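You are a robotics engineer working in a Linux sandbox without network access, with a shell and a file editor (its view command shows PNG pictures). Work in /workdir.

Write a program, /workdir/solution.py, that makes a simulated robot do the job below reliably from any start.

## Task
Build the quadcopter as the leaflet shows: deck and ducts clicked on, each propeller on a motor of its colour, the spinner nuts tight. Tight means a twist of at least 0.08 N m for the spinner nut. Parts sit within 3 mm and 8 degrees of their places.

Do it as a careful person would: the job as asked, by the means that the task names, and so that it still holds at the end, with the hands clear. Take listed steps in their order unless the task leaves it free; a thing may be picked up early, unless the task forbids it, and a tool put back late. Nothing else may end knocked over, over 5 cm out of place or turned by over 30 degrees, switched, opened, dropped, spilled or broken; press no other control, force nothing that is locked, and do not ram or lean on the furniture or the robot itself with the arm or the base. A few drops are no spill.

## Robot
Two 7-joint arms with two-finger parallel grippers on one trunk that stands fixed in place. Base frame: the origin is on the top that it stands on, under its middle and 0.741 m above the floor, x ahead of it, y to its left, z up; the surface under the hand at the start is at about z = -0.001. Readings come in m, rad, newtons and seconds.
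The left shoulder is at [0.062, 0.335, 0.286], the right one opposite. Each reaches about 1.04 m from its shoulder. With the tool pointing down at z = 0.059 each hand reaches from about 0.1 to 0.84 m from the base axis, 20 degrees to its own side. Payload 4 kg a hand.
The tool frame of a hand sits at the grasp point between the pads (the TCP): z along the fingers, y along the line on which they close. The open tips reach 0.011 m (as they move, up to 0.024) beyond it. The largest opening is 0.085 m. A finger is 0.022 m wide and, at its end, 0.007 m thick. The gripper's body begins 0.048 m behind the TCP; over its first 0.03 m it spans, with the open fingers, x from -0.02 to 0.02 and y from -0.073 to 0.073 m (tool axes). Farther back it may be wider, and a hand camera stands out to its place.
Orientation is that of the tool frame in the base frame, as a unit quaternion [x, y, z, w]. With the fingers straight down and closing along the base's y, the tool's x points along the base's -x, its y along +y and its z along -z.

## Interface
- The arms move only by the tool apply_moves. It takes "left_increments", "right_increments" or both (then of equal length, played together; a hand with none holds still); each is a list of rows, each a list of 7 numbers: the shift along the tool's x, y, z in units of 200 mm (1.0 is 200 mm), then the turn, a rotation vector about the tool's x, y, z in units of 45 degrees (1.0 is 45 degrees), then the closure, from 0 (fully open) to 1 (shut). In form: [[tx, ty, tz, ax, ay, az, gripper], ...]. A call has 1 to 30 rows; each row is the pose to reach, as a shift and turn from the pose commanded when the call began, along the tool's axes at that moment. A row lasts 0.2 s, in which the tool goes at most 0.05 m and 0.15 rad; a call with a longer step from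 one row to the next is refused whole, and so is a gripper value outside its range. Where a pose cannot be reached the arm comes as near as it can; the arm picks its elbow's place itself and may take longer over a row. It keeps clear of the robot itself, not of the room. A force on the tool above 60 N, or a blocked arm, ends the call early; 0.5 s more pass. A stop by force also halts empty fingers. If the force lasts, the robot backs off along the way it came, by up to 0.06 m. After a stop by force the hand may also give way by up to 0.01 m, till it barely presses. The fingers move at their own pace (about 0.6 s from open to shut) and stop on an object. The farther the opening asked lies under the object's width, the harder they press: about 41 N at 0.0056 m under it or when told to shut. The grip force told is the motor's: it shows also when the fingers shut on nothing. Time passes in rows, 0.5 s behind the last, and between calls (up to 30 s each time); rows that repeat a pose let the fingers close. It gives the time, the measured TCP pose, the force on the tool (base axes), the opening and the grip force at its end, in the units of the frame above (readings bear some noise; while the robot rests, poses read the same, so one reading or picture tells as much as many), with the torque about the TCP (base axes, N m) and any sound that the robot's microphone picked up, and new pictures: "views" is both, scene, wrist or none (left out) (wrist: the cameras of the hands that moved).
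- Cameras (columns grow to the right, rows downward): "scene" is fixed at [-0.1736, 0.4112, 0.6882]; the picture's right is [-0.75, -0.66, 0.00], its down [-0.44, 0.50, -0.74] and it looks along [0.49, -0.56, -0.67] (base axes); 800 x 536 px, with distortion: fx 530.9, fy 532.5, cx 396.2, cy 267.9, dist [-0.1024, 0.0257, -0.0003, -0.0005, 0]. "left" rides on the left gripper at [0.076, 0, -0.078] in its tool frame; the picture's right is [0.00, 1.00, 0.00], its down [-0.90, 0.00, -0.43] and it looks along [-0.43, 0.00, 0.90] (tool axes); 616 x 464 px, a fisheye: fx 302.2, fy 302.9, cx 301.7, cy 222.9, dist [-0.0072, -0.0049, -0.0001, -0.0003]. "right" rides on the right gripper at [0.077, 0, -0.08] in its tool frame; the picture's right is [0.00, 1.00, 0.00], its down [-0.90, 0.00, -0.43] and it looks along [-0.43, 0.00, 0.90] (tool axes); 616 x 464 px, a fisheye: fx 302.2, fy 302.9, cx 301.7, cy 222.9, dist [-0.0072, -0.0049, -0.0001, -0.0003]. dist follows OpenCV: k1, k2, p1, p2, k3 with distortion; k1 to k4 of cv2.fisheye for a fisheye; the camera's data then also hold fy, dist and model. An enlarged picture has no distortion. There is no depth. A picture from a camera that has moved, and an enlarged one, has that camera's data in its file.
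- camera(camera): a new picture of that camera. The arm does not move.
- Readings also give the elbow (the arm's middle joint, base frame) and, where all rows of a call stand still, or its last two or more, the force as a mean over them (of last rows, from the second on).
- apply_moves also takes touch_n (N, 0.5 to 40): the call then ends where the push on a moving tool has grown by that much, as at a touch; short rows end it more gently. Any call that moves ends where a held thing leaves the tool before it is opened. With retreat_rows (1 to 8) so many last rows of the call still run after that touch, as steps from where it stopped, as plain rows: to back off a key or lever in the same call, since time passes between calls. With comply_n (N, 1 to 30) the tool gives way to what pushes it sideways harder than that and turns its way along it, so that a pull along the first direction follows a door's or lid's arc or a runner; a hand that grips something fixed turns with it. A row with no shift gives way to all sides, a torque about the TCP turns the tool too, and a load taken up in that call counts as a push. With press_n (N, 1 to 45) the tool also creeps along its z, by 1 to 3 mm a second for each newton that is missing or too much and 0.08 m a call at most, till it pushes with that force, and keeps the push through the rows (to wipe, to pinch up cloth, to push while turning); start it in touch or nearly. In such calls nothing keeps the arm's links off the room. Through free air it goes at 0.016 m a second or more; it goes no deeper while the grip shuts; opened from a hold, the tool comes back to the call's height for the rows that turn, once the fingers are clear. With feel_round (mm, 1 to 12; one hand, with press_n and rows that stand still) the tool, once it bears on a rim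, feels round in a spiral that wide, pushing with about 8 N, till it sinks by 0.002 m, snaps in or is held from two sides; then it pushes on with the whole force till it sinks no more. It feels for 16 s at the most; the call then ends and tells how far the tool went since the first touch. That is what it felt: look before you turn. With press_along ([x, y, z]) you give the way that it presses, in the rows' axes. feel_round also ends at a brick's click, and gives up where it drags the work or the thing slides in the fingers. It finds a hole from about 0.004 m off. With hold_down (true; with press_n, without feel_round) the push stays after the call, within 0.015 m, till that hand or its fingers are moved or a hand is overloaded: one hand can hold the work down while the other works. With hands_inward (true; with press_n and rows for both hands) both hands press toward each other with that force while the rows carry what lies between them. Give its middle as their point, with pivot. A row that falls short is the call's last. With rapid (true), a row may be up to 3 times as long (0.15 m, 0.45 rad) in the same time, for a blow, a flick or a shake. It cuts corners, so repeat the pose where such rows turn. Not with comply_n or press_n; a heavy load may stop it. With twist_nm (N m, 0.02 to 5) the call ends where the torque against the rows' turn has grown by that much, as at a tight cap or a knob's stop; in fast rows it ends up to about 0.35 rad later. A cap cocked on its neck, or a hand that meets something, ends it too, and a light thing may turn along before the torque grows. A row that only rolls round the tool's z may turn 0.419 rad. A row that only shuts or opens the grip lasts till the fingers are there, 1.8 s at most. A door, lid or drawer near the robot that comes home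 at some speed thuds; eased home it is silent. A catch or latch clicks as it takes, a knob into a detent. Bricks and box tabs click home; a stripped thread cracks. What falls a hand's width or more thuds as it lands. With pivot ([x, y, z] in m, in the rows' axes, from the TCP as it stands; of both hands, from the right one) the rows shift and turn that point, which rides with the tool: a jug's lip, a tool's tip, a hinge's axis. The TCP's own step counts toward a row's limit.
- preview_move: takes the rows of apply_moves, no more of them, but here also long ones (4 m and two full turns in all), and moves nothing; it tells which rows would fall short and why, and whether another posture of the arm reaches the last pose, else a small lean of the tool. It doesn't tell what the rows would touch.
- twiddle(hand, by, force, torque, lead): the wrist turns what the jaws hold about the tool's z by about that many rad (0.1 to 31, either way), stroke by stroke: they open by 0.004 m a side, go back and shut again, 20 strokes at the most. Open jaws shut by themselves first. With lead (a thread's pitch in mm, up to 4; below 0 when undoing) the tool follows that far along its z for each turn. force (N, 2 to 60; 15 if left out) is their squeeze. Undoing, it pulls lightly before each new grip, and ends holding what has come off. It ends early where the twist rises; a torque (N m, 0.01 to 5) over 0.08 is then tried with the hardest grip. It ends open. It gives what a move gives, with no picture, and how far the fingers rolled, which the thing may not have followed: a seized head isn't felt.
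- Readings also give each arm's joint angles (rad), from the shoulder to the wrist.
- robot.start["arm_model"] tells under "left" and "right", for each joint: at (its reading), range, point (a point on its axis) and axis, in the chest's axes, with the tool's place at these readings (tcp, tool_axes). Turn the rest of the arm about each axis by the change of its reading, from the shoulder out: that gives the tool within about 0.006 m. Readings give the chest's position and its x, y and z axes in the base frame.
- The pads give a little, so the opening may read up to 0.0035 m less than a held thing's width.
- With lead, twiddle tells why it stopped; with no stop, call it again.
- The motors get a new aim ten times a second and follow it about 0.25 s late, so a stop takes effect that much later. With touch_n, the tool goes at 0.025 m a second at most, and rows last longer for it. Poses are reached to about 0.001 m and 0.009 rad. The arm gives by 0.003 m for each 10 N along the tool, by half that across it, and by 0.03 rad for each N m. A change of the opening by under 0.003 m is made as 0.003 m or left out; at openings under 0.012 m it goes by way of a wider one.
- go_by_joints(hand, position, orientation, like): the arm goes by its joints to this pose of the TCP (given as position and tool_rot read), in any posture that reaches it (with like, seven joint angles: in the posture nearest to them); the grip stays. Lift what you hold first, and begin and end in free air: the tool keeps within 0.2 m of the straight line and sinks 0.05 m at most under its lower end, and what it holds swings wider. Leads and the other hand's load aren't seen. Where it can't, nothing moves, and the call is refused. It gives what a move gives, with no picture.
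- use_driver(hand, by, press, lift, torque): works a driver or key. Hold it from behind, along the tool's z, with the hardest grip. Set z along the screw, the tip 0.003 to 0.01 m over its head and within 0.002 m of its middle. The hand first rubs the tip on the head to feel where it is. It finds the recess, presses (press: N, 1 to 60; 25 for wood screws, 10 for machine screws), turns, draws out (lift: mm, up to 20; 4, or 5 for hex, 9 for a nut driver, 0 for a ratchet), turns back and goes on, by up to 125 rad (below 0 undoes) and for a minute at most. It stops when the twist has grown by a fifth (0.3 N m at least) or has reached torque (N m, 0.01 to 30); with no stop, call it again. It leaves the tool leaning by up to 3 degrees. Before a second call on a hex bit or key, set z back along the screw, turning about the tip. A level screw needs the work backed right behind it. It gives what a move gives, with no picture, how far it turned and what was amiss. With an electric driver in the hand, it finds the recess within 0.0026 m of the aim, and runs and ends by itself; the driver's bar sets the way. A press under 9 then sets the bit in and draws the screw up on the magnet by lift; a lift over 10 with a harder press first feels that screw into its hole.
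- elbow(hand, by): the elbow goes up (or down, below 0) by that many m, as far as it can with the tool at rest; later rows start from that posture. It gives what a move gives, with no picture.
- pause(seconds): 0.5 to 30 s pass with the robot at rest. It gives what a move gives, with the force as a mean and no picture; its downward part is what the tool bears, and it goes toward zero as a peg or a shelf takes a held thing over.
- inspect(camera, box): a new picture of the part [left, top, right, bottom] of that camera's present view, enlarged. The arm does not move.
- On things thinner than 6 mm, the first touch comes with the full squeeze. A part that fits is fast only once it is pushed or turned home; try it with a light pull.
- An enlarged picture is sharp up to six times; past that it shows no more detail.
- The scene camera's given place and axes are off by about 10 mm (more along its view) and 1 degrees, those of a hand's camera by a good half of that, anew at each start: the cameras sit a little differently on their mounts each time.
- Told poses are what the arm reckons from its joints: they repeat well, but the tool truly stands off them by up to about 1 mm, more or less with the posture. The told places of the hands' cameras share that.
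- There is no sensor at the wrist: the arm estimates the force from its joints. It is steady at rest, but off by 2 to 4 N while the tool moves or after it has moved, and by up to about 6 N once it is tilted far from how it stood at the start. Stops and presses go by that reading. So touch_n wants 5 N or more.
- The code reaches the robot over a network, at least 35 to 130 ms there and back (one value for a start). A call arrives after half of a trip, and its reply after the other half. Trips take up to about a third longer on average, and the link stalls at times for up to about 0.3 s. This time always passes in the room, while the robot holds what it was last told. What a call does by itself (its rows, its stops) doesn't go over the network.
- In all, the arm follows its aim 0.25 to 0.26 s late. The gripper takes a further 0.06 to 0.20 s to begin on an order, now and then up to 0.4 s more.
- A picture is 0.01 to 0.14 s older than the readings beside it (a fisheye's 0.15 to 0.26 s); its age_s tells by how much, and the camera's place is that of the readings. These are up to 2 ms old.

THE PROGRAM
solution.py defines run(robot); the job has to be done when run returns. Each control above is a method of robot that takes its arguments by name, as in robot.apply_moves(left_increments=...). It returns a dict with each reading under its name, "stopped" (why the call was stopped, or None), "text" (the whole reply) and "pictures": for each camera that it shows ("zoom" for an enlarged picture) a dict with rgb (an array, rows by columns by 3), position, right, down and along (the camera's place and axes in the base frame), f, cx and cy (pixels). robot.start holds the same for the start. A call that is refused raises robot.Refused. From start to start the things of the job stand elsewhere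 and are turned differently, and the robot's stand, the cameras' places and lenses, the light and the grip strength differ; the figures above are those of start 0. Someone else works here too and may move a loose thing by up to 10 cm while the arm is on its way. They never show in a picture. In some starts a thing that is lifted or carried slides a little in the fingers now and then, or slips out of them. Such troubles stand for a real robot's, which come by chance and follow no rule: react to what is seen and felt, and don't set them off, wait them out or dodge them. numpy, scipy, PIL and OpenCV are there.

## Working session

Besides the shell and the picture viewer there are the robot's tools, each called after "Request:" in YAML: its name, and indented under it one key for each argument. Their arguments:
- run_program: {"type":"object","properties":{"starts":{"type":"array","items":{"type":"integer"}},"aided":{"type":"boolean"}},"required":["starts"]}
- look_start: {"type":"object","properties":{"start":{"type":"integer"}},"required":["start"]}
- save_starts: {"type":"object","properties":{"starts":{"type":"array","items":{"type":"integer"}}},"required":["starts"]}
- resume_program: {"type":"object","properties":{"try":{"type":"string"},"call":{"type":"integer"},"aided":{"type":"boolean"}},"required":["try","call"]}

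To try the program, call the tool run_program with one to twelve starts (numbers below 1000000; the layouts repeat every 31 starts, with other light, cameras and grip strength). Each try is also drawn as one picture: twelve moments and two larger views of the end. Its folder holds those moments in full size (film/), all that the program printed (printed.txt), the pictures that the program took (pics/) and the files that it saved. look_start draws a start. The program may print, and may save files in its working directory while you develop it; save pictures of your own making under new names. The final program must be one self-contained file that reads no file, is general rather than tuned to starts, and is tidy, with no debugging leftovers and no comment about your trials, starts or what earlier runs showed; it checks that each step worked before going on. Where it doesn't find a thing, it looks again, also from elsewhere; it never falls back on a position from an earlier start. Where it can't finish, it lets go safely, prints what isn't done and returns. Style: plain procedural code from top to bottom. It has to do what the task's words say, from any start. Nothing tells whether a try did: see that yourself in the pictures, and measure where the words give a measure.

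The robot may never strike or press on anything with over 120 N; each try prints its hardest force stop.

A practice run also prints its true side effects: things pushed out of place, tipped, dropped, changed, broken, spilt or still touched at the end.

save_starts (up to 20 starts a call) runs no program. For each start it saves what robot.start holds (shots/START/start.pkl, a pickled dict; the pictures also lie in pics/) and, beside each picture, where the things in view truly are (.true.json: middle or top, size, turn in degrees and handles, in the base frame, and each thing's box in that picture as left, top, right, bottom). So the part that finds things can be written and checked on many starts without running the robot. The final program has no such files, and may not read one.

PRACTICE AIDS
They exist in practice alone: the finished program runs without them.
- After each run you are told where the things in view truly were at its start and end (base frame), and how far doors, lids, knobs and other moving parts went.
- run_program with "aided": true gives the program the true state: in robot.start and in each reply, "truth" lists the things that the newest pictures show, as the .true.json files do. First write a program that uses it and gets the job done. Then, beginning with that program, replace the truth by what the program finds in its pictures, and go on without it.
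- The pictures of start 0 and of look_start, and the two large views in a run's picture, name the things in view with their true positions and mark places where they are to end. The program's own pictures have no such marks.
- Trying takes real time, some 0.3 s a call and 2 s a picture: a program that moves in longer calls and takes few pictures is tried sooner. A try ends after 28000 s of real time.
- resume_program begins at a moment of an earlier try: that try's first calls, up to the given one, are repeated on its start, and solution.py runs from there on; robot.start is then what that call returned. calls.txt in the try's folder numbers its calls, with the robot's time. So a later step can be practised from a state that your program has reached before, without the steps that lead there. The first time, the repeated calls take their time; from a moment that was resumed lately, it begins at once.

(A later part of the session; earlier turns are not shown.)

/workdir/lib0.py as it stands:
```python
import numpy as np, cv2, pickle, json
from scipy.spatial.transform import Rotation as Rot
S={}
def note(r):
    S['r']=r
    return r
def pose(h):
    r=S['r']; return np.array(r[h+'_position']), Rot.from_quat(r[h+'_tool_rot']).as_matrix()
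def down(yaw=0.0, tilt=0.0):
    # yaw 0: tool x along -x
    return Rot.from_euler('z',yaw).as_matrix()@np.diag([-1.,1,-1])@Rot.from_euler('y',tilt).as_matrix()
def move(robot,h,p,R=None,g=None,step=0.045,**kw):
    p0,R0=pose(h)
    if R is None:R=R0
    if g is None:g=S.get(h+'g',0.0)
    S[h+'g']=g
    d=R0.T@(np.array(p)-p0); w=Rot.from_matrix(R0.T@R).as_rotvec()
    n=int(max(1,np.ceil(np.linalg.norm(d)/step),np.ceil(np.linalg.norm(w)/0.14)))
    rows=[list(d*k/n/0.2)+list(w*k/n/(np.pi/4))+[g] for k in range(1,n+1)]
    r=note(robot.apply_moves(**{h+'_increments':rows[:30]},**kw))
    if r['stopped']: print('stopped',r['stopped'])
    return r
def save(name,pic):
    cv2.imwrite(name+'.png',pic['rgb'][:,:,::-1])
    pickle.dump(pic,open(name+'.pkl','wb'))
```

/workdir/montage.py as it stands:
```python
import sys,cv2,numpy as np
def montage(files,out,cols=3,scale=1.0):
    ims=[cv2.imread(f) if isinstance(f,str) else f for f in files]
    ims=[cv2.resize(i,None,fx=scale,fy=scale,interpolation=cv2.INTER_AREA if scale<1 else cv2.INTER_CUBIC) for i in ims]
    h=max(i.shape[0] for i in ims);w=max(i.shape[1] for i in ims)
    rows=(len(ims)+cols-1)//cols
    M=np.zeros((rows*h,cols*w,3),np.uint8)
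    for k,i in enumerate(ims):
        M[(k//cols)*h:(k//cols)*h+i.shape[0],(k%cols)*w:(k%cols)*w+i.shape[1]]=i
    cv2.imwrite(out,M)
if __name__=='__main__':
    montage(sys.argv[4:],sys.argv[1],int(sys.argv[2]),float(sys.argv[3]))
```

```bash
cd /workdir; ls runs/003_start1 runs/003_start1/pics; cut -c1-700 runs/003_start1/printed.txt | head -60; cat runs/003_start1/calls.txt | cut -c1-200; python3 montage.py tmp/m.png 2 1 $(ls runs/003_start1/pics/*zoom*.png | sed -n 2,5p);python3 montage.py tmp/m2.png 2 1 $(ls runs/003_start1/pics/*zoom*.png | sed -n 6,9p)
```

```text
runs/003_start1:
calls.txt
film
film.png
pics
printed.txt
solution.py

runs/003_start1/pics:
000_left.json
000_left.png
000_right.json
000_right.png
000_scene.json
000_scene.png
002_zoom.json
002_zoom.png
003_zoom.json
003_zoom.png
004_zoom.json
004_zoom.png
005_zoom.json
005_zoom.png
006_zoom.json
006_zoom.png
007_zoom.json
007_zoom.png
008_zoom.json
008_zoom.png
009_zoom.json
009_zoom.png
010_zoom.json
010_zoom.png
011_right.json
011_right.png
013_zoom.json
013_zoom.png
014_zoom.json
014_zoom.png
015_zoom.json
015_zoom.png
016_zoom.json
016_zoom.png
017_zoom.json
017_zoom.png
[{'name': 'quadcopter frame', 'centre': [0.309, -0.173, 0.012], 'size': [0.17, 0.134, 0.044], 'yaw': -101.0, 'tilt': 0, 'foot_top_z': [-0.01, 0.034]}, {'name': 'flight board', 'centre': [0.22, -0.451, -0.003], 'size': [0.038, 0.038, 0.014], 'yaw': -37.0, 'tilt': 0, 'foot_top_z': [-0.01, 0.004]}, {'name': 'small camera', 'centre': [0.173, -0.362, 0.004], 'size': [0.019, 0.027, 0.028], 'yaw': 23.0, 'tilt': 0, 'foot_top_z': [-0.01, 0.018]}, {'name': 'flight battery', 'centre': [0.434, -0.469, 0.004], 'size': [0.03, 0.052, 0.028], 'yaw': 161.0, 'tilt': 0, 'foot_top_z': [-0.01, 0.018]}, {'name': 'orange propeller', 'centre': [0.259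, -0.359, 0.011], 'size': [0.076, 0.014, 0.009], 'yaw': -100.0, 't
time_s: 2.4
left_position: [0.3494, 0.3003, 0.2999]
left_tool_rot: [0.0, 1.0, -0.001, 0.001]
left_wrist_force: [2.7, 2.2, 1.4]
left_moment: [-0.28, 0.48, -0.03]
left_opening: 0.0851
left_grasp_force: 0.0
left_joint angles: [-0.124, -0.014, -0.215, 1.899, -0.005, 1.255, 3.053]
left_elbow: [0.052, 0.335, 0.707]
right_position: [0.4277, -0.4732, 0.287]
right_tool_rot: [-0.001, 1.0, -0.002, 0.001]
right_wrist_force: [0.1, 0.1, 0.0]
right_moment: [0.03, 0.02, 0.01]
right_opening: 0.0851
right_grasp_force: 0.0
right_joint angles: [0.297, 0.284, 0.878, 1.684, -0.225, 1.276, -2.515]
right_elbow: [0.1799, -0.301, 0.688]
left joints allow a turn about the tool's z of: [0.0, -6.109]
chest position: [0.0001, -0.0001, 0.2858]
chest axes: [[1.0, 0.0001, 0.0], [-0.0001, 1.0, 0.0], [0.0, 0.0, 1.0]]
2.49 times; it has an f, cx and cy of its own {'position': array([-0.0496, -0.1181,  1.0638]), 'right': array([ 0.0231, -0.9997,  0.    ]), 'down': array([-0.9399, -0.0217, -0.3408]), 'along': array([ 0.3407,  0.0079, -0.9401]), 'f': 1645.0, 'cx': 171.8, 'cy': 631.6, 'age_s': 0.074, 'rgb': (538, 800, 3)}
time_s: 6.3
left_position: [0.3495, 0.3, 0.2997]
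left_tool_rot: [0.0, 1.0, 0.0, 0.0]
left_wrist_force: [2.5, 2.4, 1.3]
left_moment: [-0.31, 0.45, -0.02]
left_opening: 0.0851
left_grasp_force: 0.0
left_joint angles: [-0.122, -0.012, -0.216, 1.899, -0.003, 1.257, 3.047]
left_elbow: [0.052, 0.335, 0.707]
right_position: [0.45, -0.1993, 0.2501]
right_tool_rot: [0.001, 0.985, -0.001, 0.172]
right_wrist_force: [-1.5, 1.1, -0.2]
right_moment: [-0.1, -0.45, 0.18]
right_opening: 0.0851
right_grasp_force: 0.0
right_joint angles: [1.623, 0.328, 1.518, 2.039, -0.393, 0.768, -3.068]
right_elbow: [0.064, -0.1881, 0.6818]
right joints allow a turn about the tool's z of: [0.698, -6.283]
chest position: [0.0001, -0.0001, 0.2858]
chest axes: [[1.0, 0.0, 0.0], [0.0, 1.0, 0.0], [0.0, 0.0, 1.0]]
[{'name': 'quadcopter frame', 'centre': [0.309, -0.173, 0.012], 'size': [0.17, 0.134, 0.044], 'yaw': -101.0, 'tilt': 0, 'foot_top_z': [-0.01, 0.034]}, {'name': 'flight board', 'centre': [0.22, -0.451, -0.003], 'size': [0.038, 0.038, 0.014], 'yaw': -37.0, 'tilt': 0, 'foot_top_z': [-0.01, 0.004]}, {'name': 'small camera', 'centre': [0.173, -0.362, 0.004], 'size': [0.019, 0.027, 0.028], 'yaw': 23.0, 'tilt': 0, 'foot_top_z': [-0.01, 0.018]}, {'name': 'flight battery', 'centre': [0.434, -0.469, 0.004], 'size': [0.03, 0.052, 0.028], 'yaw': 161.0, 'tilt': 0, 'foot_top_z': [-0.01, 0.018]}, {'name': 'orange propeller', 'centre': [0.259, -0.359, 0.011], 'size': [0.076, 0.014, 0.009], 'yaw': -100.0, 't
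1.11 times; it has an f, cx and cy of its own {'position': array([ 0.3512, -0.1986,  0.3002]), 'right': array([2.7e-03, 1.0e+00, 1.0e-04]), 'down': array([ 0.7038, -0.0019,  0.7104]), 'along': array([ 0.7104, -0.0019, -0.7039]), 'f': 335.1, 'cx': 311.7, 'cy': 350.5, 'age_s': 0.207, 'rgb': (616, 616, 3)}
2.20 times; it has an f, cx and cy of its own {'position': array([ 0.3512, -0.1988,  0.3002]), 'right': array([2.6e-03, 1.0e+00, 6.0e-04]), 'down': array([ 0.704 , -0.0022,  0.7103]), 'along': array([ 0.7103, -0.0015, -0.704 ]), 'f': 666.1, 'cx': 619.7, 'cy': 598.1, 'age_s': 0.218, 'rgb': (616, 616, 3)}
2.23 times; it has an f, cx and cy of its own {'position': array([ 0.3511, -0.1989,  0.3001]), 'right': array([2.6e-03, 1.0e+00, 8.0e-04]), 'down': array([ 0.7041, -0.0024,  0.7102]), 'along': array([ 0.7102, -0.0013, -0.7041]), 'f': 674.2, 'cx': 4.1, 'cy': 599.6, 'age_s': 0.228, 'rgb': (616, 616, 3)}
2.38 times; it has an f, cx and cy of its own {'position': array([ 0.351 , -0.1991,  0.3002]), 'right': array([2.9e-03, 1.0e+00, 9.0e-04]), 'down': array([ 0.7041, -0.0027,  0.7101]), 'along': array([ 0.7101, -0.0014, -0.7041]), 'f': 720.7, 'cx': 620.0, 'cy': 145.2, 'age_s': 0.238, 'rgb': (616, 616, 3)}
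2.41 times; it has an f, cx and cy of its own {'position': array([ 0.351 , -0.1991,  0.3003]), 'right': array([0.0029, 1.    , 0.001 ]), 'down': array([ 0.7041, -0.0028,  0.7101]), 'along': array([ 0.7101, -0.0014, -0.7041]), 'f': 728.4, 'cx': 4.1, 'cy': 144.8, 'age_s': 0.236, 'rgb': (616, 616, 3)}
1 2.4 s apply_moves
2 2.5 s inspect
3 2.6 s inspect
4 2.7 s inspect
5 2.8 s inspect
6 2.9 s inspect
7 3.0 s inspect
8 3.1 s inspect
9 3.3 s inspect
10 3.4 s inspect
11 6.3 s apply_moves
12 6.4 s inspect
13 6.5 s inspect
14 6.6 s inspect
15 6.7 s inspect
16 6.8 s inspect
```

View /workdir/tmp/m.png

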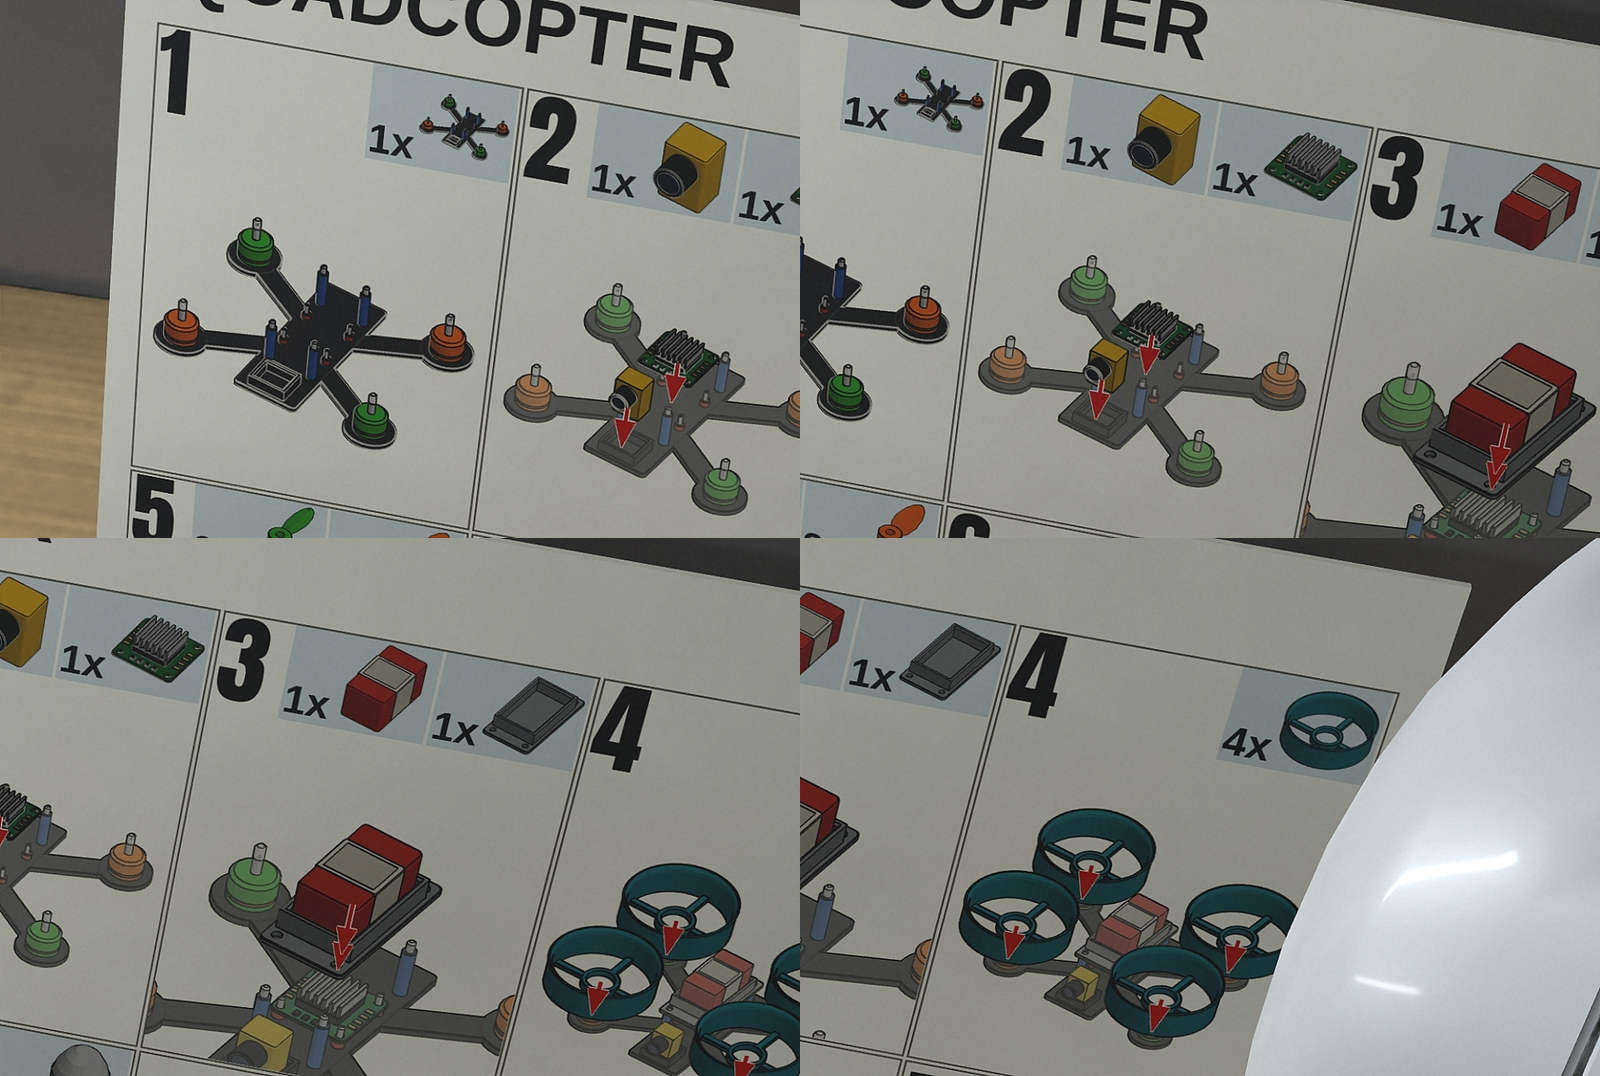

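View /workdir/tmp/m2.png

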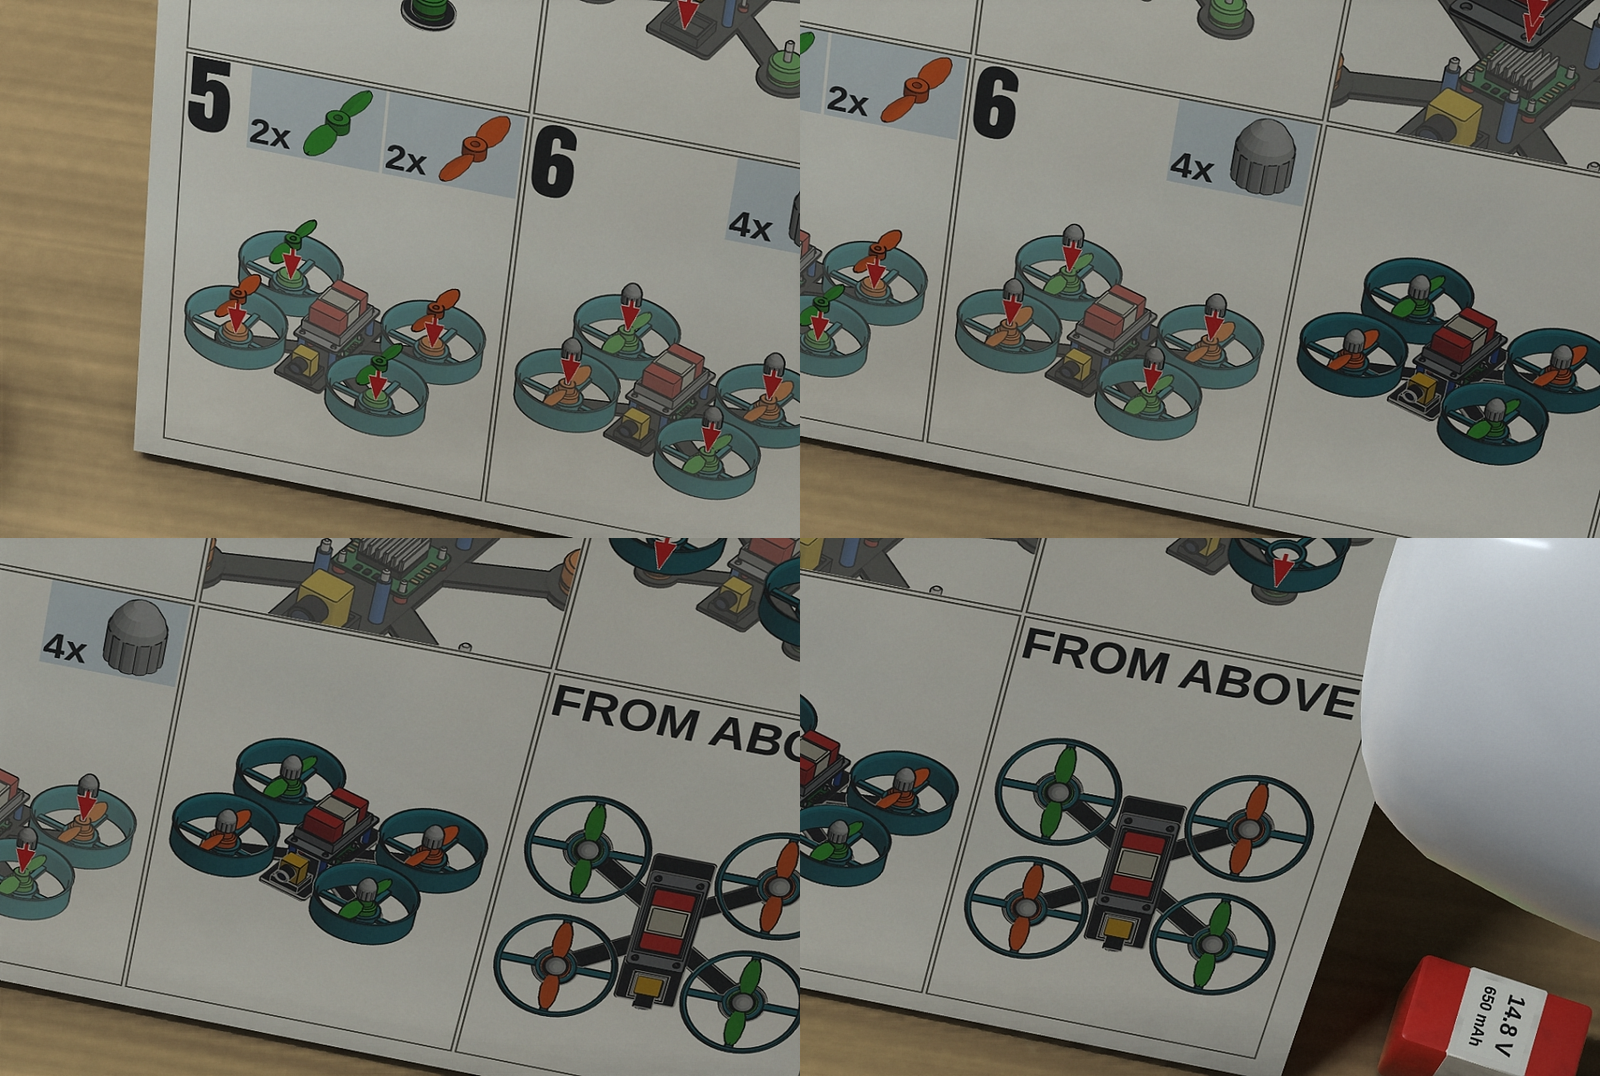

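```bash
cd /workdir
cat >> lib0.py <<'E'
def rotm(axis,a):
    x,y,z=axis; K=np.array([[0,-z,y],[z,0,-x],[-y,x,0]])
    return np.eye(3)+np.sin(a)*K+(1-np.cos(a))*K@K
def setup(start):
    S['model']={}
    c=np.array(start['chest position'])
    for h in('left','right'):
        m=start['arm_model'][h]
        ax=np.array(m['axis']);ax/=np.linalg.norm(ax,axis=1)[:,None]
        S['model'][h]=dict(at=np.array(m['at']),range=np.array(m['range']),point=np.array(m['point'])+c,axis=ax,tcp=np.array(m['tcp'])+c,R=Rot.from_matrix(np.array(m['tool_axes']).T).as_matrix())
def fk(h,q):
    m=S['model'][h];R=np.eye(3);t=np.zeros(3);P=[];A=[]
    for i in range(7):
        p=R@m['point'][i]+t;a=R@m['axis'][i];P.append(p);A.append(a)
        Q=rotm(a,q[i]-m['at'][i]);R=Q@R;t=Q@(t-p)+p
    return R@m['tcp']+t,R@m['R'],np.array(P),np.array(A)
def ik(h,p,R,q0=None):
    m=S['model'][h]
    sg=1 if h=='right' else -1
    d=np.array(p)-m['point'][0]
    best=None
    for q7 in ([0,2,-2] if q0 is None else [0]):
        q=np.array([sg*np.arctan2(d[1],d[0]),0.3,0,1.7,0,1.2,q7]) if q0 is None else np.array(q0,float)
        for it in range(80):
            t,Rt,P,A=fk(h,q)
            e=np.r_[p-t,0.3*Rot.from_matrix(R@Rt.T).as_rotvec()]
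            J=np.vstack([np.cross(A,t-P).T,0.3*A.T])
            Ji=J.T@np.linalg.inv(J@J.T+1e-4*np.eye(6))
            g=np.zeros(7);g[2]=-q[2]*0.5
            dq=Ji@e+(np.eye(7)-Ji@J)@g*(it<60)
            dq*=min(1,0.4/np.abs(dq).max())
            q=np.clip(q+dq,m['range'][:,0]+0.03,m['range'][:,1]-0.03)
            if np.abs(dq).max()<1e-4:break
        if np.linalg.norm(e)<1e-3: return q
    return None
def goto(robot,h,p,R):
    q=ik(h,np.array(p),R)
    kw={} if q is None else dict(like=[float(v) for v in q])
    try:
        r=note(robot.go_by_joints(hand=h,position=[float(v) for v in p],orientation=[float(v) for v in Rot.from_matrix(R).as_quat()],**kw))
    except robot.Refused as e:
        print('refused',np.round(p,3),q,e);return None
    print('goto',h,np.round(p,3),None if q is None else np.round(q,2),r[h+'_joint angles'],r['time_s'],r['stopped'],np.round(1000*(np.array(r[h+'_position'])-p),1))
    return r
CAM=np.array([0.0765,0,-0.079])
def viewpose(target,dist,yaw,elev_off,ray=np.radians(15)):
    # ray: angle of the target from tool z, toward -x; elev_off: angle of the view ray from straight down
    R=down(yaw,ray-elev_off)
    v=R@np.array([-np.sin(ray),0,np.cos(ray)])
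    return np.array(target)-v*dist-R@CAM,R
def zoom(robot,h,target,half):
    p,R=pose(h); pic=robot.start['pictures'][h] if 'cam' not in S else S['cam'][h]
    p0=np.array(S['start'][h+'_position']);R0=Rot.from_quat(S['start'][h+'_tool_rot']).as_matrix()
    C=R@R0.T@np.array([pic['right'],pic['down'],pic['along']]).T; c=p+R@R0.T@(pic['position']-p0)
    v=C.T@(np.array(target)-c); th=np.arctan2(np.hypot(v[0],v[1]),v[2]); u=v[:2]/np.hypot(v[0],v[1])*th*pic['f']+[pic['cx'],pic['cy']]
    w=max(half/np.linalg.norm(v)*pic['f'],30)
    b=[int(max(0,u[0]-w)),int(max(0,u[1]-w)),int(min(616,u[0]+w)),int(min(464,u[1]+w))]
    r=robot.inspect(camera=h,box=b)
    return r
E
cat lib0.py > solution.py; cat >> solution.py <<'E'
import time
def run(robot):
    note(robot.start);setup(robot.start);S['start']=robot.start
    T={}
    for t in robot.start['truth']: T.setdefault(t['name'],[]).append(t)
    data=[]
    goto(robot,'left',[0.35,0.4,0.3],down(np.pi/2))
    f=np.array(T['quadcopter frame'][0]['centre'])
    def shot(name,target,dist,yaw,el,halves):
        p,R=viewpose(target,dist,np.radians(yaw),np.radians(el))
        t0=time.time()
        if goto(robot,'right',p,R) is None: return
        r=note(robot.pause(seconds=1.0))
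        t1=time.time()
        for k,(tg,half) in enumerate(halves):
            z=zoom(robot,'right',tg,half)
            if not data: print(z.keys(),z['text'])
            data.append(dict(name=name,pic=z['pictures']['zoom'],p=pose('right')[0],R=pose('right')[1],q=r['right_joint angles'],k=k))
        print(name,yaw,el,np.round(1000*(pose('right')[0]-p),1),'real',round(t1-t0,1),round(time.time()-t1,1))
    for yaw,el in [(90,0),(135,35),(180,15),(225,40),(270,0),(315,35),(360,15)]:
        shot('frame',f,0.24,yaw,el,[(f,0.105),(f,0.055)])
    pickle.dump(dict(data=data,start={k:v for k,v in robot.start.items()}),open('data.pkl','wb'))
E
```

```text
(no output)
```

Request:
run_program:
  starts: [2]
  aided: true

```text
start 2: the program ran to its end; ended at 43 s after 29 calls; force stops 0; side effects: none; picture: runs/004_start2/film.png
truly, at the start (base frame, m): quadcopter frame middle [0.322, -0.07, 0.016], turned -86.0 degrees; flight board middle [0.189, 0.0, 0.001], turned 155.0 degrees; small camera middle [0.51, -0.112, 0.008], turned 6.0 degrees; flight battery middle [0.058, -0.211, 0.008], turned -111.0 degrees; orange propeller middle [0.296, -0.266, 0.014], turned -88.0 degrees; green propeller middle [0.338, -0.265, 0.014], turned -88.0 degrees; green propeller middle [0.38, -0.263, 0.014], turned -88.0 degrees; orange propeller middle [0.422, -0.262, 0.014], turned -88.0 degrees; battery deck middle [0.308, -0.354, 0.001], turned -85.0 degrees; propeller duct middle [0.332, 0.235, 0.007], turned -10.0 degrees; propeller duct middle [0.324, 0.095, 0.007], turned 112.0 degrees; propeller duct middle [0.564, 0.259, 0.007], turned -100.0 degrees; propeller duct middle [0.448, 0.091, 0.007], turned -102.0 degrees; spinner nut middle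 [0.474, -0.065, 0.002], turned 28.0 degrees; spinner nut middle [0.487, -0.001, 0.002], turned -19.0 degrees; spinner nut middle [0.421, -0.076, 0.002], turned 12.0 degrees
truly, at the end (base frame, m): quadcopter frame middle [0.322, -0.07, 0.016], turned -86.0 degrees; flight board middle [0.189, 0.0, 0.001], turned 155.0 degrees; small camera middle [0.51, -0.112, 0.008], turned 6.0 degrees; flight battery middle [0.058, -0.211, 0.008], turned -111.0 degrees; orange propeller middle [0.296, -0.266, 0.014], turned -88.0 degrees; green propeller middle [0.338, -0.265, 0.014], turned -88.0 degrees; green propeller middle [0.38, -0.263, 0.014], turned -88.0 degrees; orange propeller middle [0.422, -0.262, 0.014], turned -88.0 degrees; battery deck middle [0.308, -0.354, 0.001], turned -85.0 degrees; propeller duct middle [0.332, 0.235, 0.007], turned -10.0 degrees; propeller duct middle [0.324, 0.095, 0.007], turned 112.0 degrees; propeller duct middle [0.564, 0.259, 0.007], turned -100.0 degrees; propeller duct middle [0.448, 0.091, 0.007], turned -102.0 degrees; spinner nut middle [0.474, -0.065, 0.002], turned 28.0 degrees; spinner nut middle [0.487, -0.001, 0.002], turned -19.0 degrees; spinner nut middle [0.421, -0.076, 0.002], turned 12.0 degrees
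goto left [0.35 0.4  0.3 ] [-0.24 -0.   -0.    1.89  0.    1.26  1.81] [-0.154, -0.003, 0.091, 1.887, -0.002, 1.26, 1.819] 2.5 None [-0.3  0.1  0.3]
goto right [ 0.322 -0.017  0.16 ] [ 0.98  0.55  0.    1.66  0.16  1.16 -2.63] [1.0, 0.55, 0.023, 1.655, 0.15, 1.162, -2.621] 5.8 None [-0.3  0.2 -0.1]
dict_keys(['stopped', 'text', '1.86 times; it has an f, cx and cy of its own', 'truth', 'pictures']) 1.86 times; it has an f, cx and cy of its own
frame 90 0 [-0.1  0.2 -0.1] real 2.6 1.3
goto right [ 0.349 -0.097  0.165] [ 0.41  0.41  0.    1.92 -0.39  0.98 -0.94] [0.391, 0.414, -0.023, 1.913, -0.379, 0.983, -0.965] 13.3 None [-0.1  0.4  0.1]
frame 135 35 [-0.1  0.4 -0. ] real 5.3 1.2
goto right [ 0.308 -0.07   0.169] [ 0.81  0.3   0.    2.   -0.    0.84 -0.81] [0.798, 0.3, -0.012, 1.998, 0.005, 0.841, -0.808] 17.1 None [0.3 0.3 0.4]
frame 180 15 [0.2 0.1 0.1] real 1.7 1.4
goto right [ 0.358 -0.034  0.161] [0.78 0.73 0.   1.37 0.   1.48 0.  ] [0.766, 0.728, -0.024, 1.374, 0.014, 1.473, -0.009] 22.1 None [-0.1 -0.1 -0.3]
frame 225 40 [-0.1 -0.1 -0.1] real 2.2 1.2
goto right [ 0.322 -0.123  0.16 ] [ 0.44  0.21 -0.    2.23 -0.41  0.63  1.45] [0.449, 0.204, -0.002, 2.229, -0.4, 0.628, 1.433] 28.9 None [-0.4  0.2  0. ]
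frame 270 0 [-0.2  0.2 -0.1] real 3.1 1.3
goto right [ 0.295 -0.043  0.165] [ 1.15  0.41 -0.    1.92  0.39  0.98  0.95] [1.129, 0.41, -0.031, 1.92, 0.408, 0.981, 0.937] 33.9 None [-0.2  0.6 -0. ]
frame 315 35 [0.  0.3 0.1] real 2.3 1.7
goto right [ 0.336 -0.07   0.169] [ 0.75  0.34 -0.    1.94  0.    0.86  2.39] [0.716, 0.342, -0.049, 1.936, 0.021, 0.864, 2.367] 40.7 None [-0.2  0.1 -0. ]
frame 360 15 [ 0.3  0.2 -0. ] real 3.2 1.2
```

```bash
cd /workdir; ls runs/004_start2; python3 - <<'E'
import pickle,cv2
from montage import montage
d=pickle.load(open('runs/004_start2/data.pkl','rb'))['data']
montage([d[i]['pic']['rgb'][:,:,::-1] for i in (0,1,2,3,6,7)],'tmp/m.png',3,1)
E
```

```text
calls.txt
data.pkl
film
film.png
pics
printed.txt
solution.py
```

View /workdir/tmp/m.png

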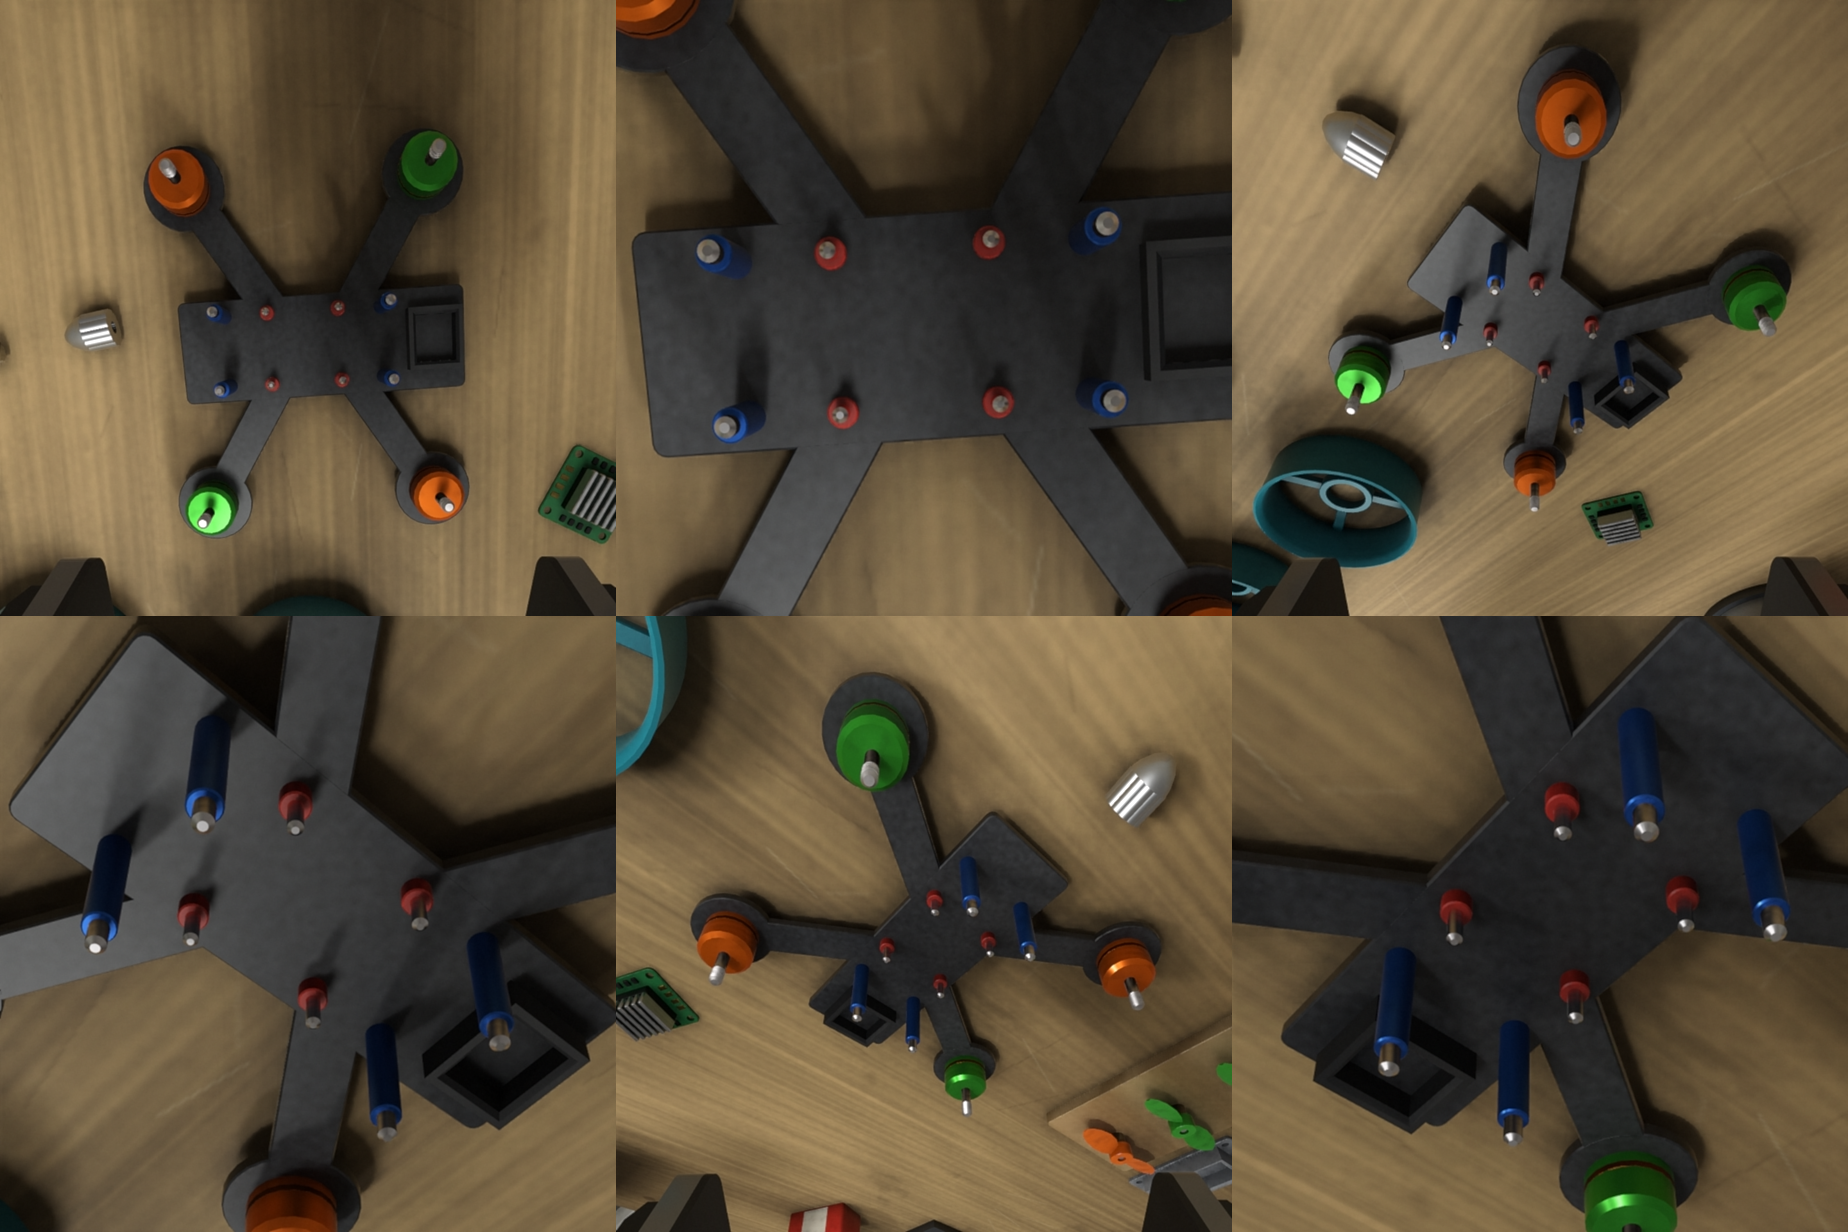

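```bash
cd /workdir; cat lib0.py > solution.py; cat >> solution.py <<'E'
import time
def run(robot):
    note(robot.start);setup(robot.start);S['start']=robot.start
    T={}
    for t in robot.start['truth']: T.setdefault(t['name'],[]).append(t)
    print([ (t['name'],t['centre'],t['size'],t['yaw']) for t in robot.start['truth'][16:]])
    data=[]
    goto(robot,'left',[0.35,0.4,0.3],down(np.pi/2))
    def shot(name,target,dist,yaw,el,halves):
        p,R=viewpose(target,dist,np.radians(yaw),np.radians(el))
        if ik('right',p,R) is None: return
        if goto(robot,'right',p,R) is None: return
        r=note(robot.pause(seconds=1.0))
        for k,(tg,half) in enumerate(halves):
            z=zoom(robot,'right',tg,half)
            data.append(dict(name=name,pic=z['pictures']['zoom'],p=pose('right')[0],R=pose('right')[1],q=r['right_joint angles'],k=k,yaw=yaw,el=el))
    for name,i,half in [('flight board',0,0.03),('small camera',0,0.025),('spinner nut',2,0.02),('propeller duct',1,0.055),('green propeller',1,0.05),('battery deck',0,0.05),('flight battery',0,0.04)]:
        f=np.array(T[name][i]['centre'])
        for yaw,el in [(90,0),(135,35),(180,15),(225,50),(270,45),(340,35)]:
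            if name=='flight battery' and yaw in(90,340):continue
            if name=='small camera' and yaw in(135,225): el=15
            if name=='battery deck' and yaw in(90,):continue
            shot(name,f,0.23 if name!='flight battery' else 0.3,yaw,el,[(f,0.1),(f,half)])
    pickle.dump(dict(data=data,start={k:v for k,v in robot.start.items()}),open('data.pkl','wb'))
    print([(i,d['name'],d['yaw'],d['el']) for i,d in enumerate(data) if d['k']==1])
E
sed -i "s/^    print('goto'.*$/    if r['stopped']: print('goto stopped',p,r['stopped'])/" solution.py lib0.py
```

```text
(no output)
```

Request:
run_program:
  starts: [2]
  aided: true

```text
start 2: the program ran to its end; ended at 215 s after 139 calls; force stops 1, the hardest at 85 N; side effects: none; picture: runs/005_start2/film.png
truly, at the start (base frame, m): quadcopter frame middle [0.322, -0.07, 0.016], turned -86.0 degrees; flight board middle [0.189, 0.0, 0.001], turned 155.0 degrees; small camera middle [0.51, -0.112, 0.008], turned 6.0 degrees; flight battery middle [0.058, -0.211, 0.008], turned -111.0 degrees; orange propeller middle [0.296, -0.266, 0.014], turned -88.0 degrees; green propeller middle [0.338, -0.265, 0.014], turned -88.0 degrees; green propeller middle [0.38, -0.263, 0.014], turned -88.0 degrees; orange propeller middle [0.422, -0.262, 0.014], turned -88.0 degrees; battery deck middle [0.308, -0.354, 0.001], turned -85.0 degrees; propeller duct middle [0.332, 0.235, 0.007], turned -10.0 degrees; propeller duct middle [0.324, 0.095, 0.007], turned 112.0 degrees; propeller duct middle [0.564, 0.259, 0.007], turned -100.0 degrees; propeller duct middle [0.448, 0.091, 0.007], turned -102.0 degrees; spinner nut middle [0.474, -0.065, 0.002], turned 28.0 degrees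; spinner nut middle [0.487, -0.001, 0.002], turned -19.0 degrees; spinner nut middle [0.421, -0.076, 0.002], turned 12.0 degrees
truly, at the end (base frame, m): quadcopter frame middle [0.322, -0.07, 0.016], turned -86.0 degrees; flight board middle [0.189, 0.0, 0.001], turned 155.0 degrees; small camera middle [0.51, -0.112, 0.008], turned 6.0 degrees; flight battery middle [0.058, -0.211, 0.008], turned -111.0 degrees; orange propeller middle [0.296, -0.266, 0.014], turned -88.0 degrees; green propeller middle [0.338, -0.265, 0.014], turned -88.0 degrees; green propeller middle [0.38, -0.263, 0.014], turned -88.0 degrees; orange propeller middle [0.422, -0.262, 0.014], turned -88.0 degrees; battery deck middle [0.308, -0.354, 0.001], turned -85.0 degrees; propeller duct middle [0.332, 0.235, 0.007], turned -10.0 degrees; propeller duct middle [0.324, 0.095, 0.007], turned 112.0 degrees; propeller duct middle [0.564, 0.259, 0.007], turned -100.0 degrees; propeller duct middle [0.448, 0.091, 0.007], turned -102.0 degrees; spinner nut middle [0.474, -0.065, 0.002], turned 28.0 degrees; spinner nut middle [0.487, -0.001, 0.002], turned -19.0 degrees; spinner nut middle [0.421, -0.076, 0.002], turned 12.0 degrees
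[]
refused [0.324 0.152 0.139] [ 1.17560742e+00  1.12858070e+00 -2.12388588e-04  6.28935829e-01
  2.02728178e-01  1.86804001e+00  4.06767699e-01] it found no way there; nothing moved
goto stopped [ 0.33134619 -0.37734619  0.14133379] stopped (right hand): the force on the tool passed its limit at 85 N (the readings are from after the stop); the commanded pose is now the measured one
refused [ 0.059 -0.211  0.219] [ 1.56494341e+00 -3.87206550e-01 -5.27800941e-04  2.44509665e+00
 -2.92824463e-04  1.08391681e+00 -1.56516932e+00] it found no way there; nothing moved
[(1, 'flight board', 90, 0), (3, 'flight board', 135, 35), (5, 'flight board', 180, 15), (7, 'flight board', 225, 50), (9, 'flight board', 270, 45), (11, 'flight board', 340, 35), (13, 'small camera', 90, 0), (15, 'small camera', 135, 15), (17, 'small camera', 180, 15), (19, 'small camera', 225, 15), (21, 'small camera', 270, 45), (23, 'small camera', 340, 35), (25, 'spinner nut', 90, 0), (27, 'spinner nut', 135, 35), (29, 'spinner nut', 180, 15), (31, 'spinner nut', 225, 50), (33, 'spinner nut', 270, 45), (35, 'spinner nut', 340, 35), (37, 'propeller duct', 90, 0), (39, 'propeller duct', 135, 35), (41, 'propeller duct', 180, 15), (43, 'propeller duct', 340, 35), (45, 'green propeller', 90, 0), (47, 'green propeller', 135, 35), (49, 'green propeller', 180, 15), (51, 'green propeller', 225, 50), (53, 'green propeller', 270, 45), (55, 'green propeller', 340, 35), (57, 'battery deck', 135, 35), (59, 'battery deck', 180, 15), (61, 'battery deck', 225, 50), (63, 'battery deck', 270, 45), (65, 'flight battery', 225, 50), (67, 'flight battery', 270, 45)]
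```

```bash
cd /workdir; python3 - <<'E'
import pickle,cv2
from montage import montage
d=pickle.load(open('runs/005_start2/data.pkl','rb'))['data']
montage([d[i]['pic']['rgb'][::-1,::-1,::-1] for i in (1,7,13,21,23,25,31,35,37,39,45,53)],'tmp/m.png',4,0.8)
montage([d[i]['pic']['rgb'][::-1,::-1,::-1] for i in (55,57,59,61,65,67)],'tmp/m2.png',3,0.9)
E
```

```text
(no output)
```

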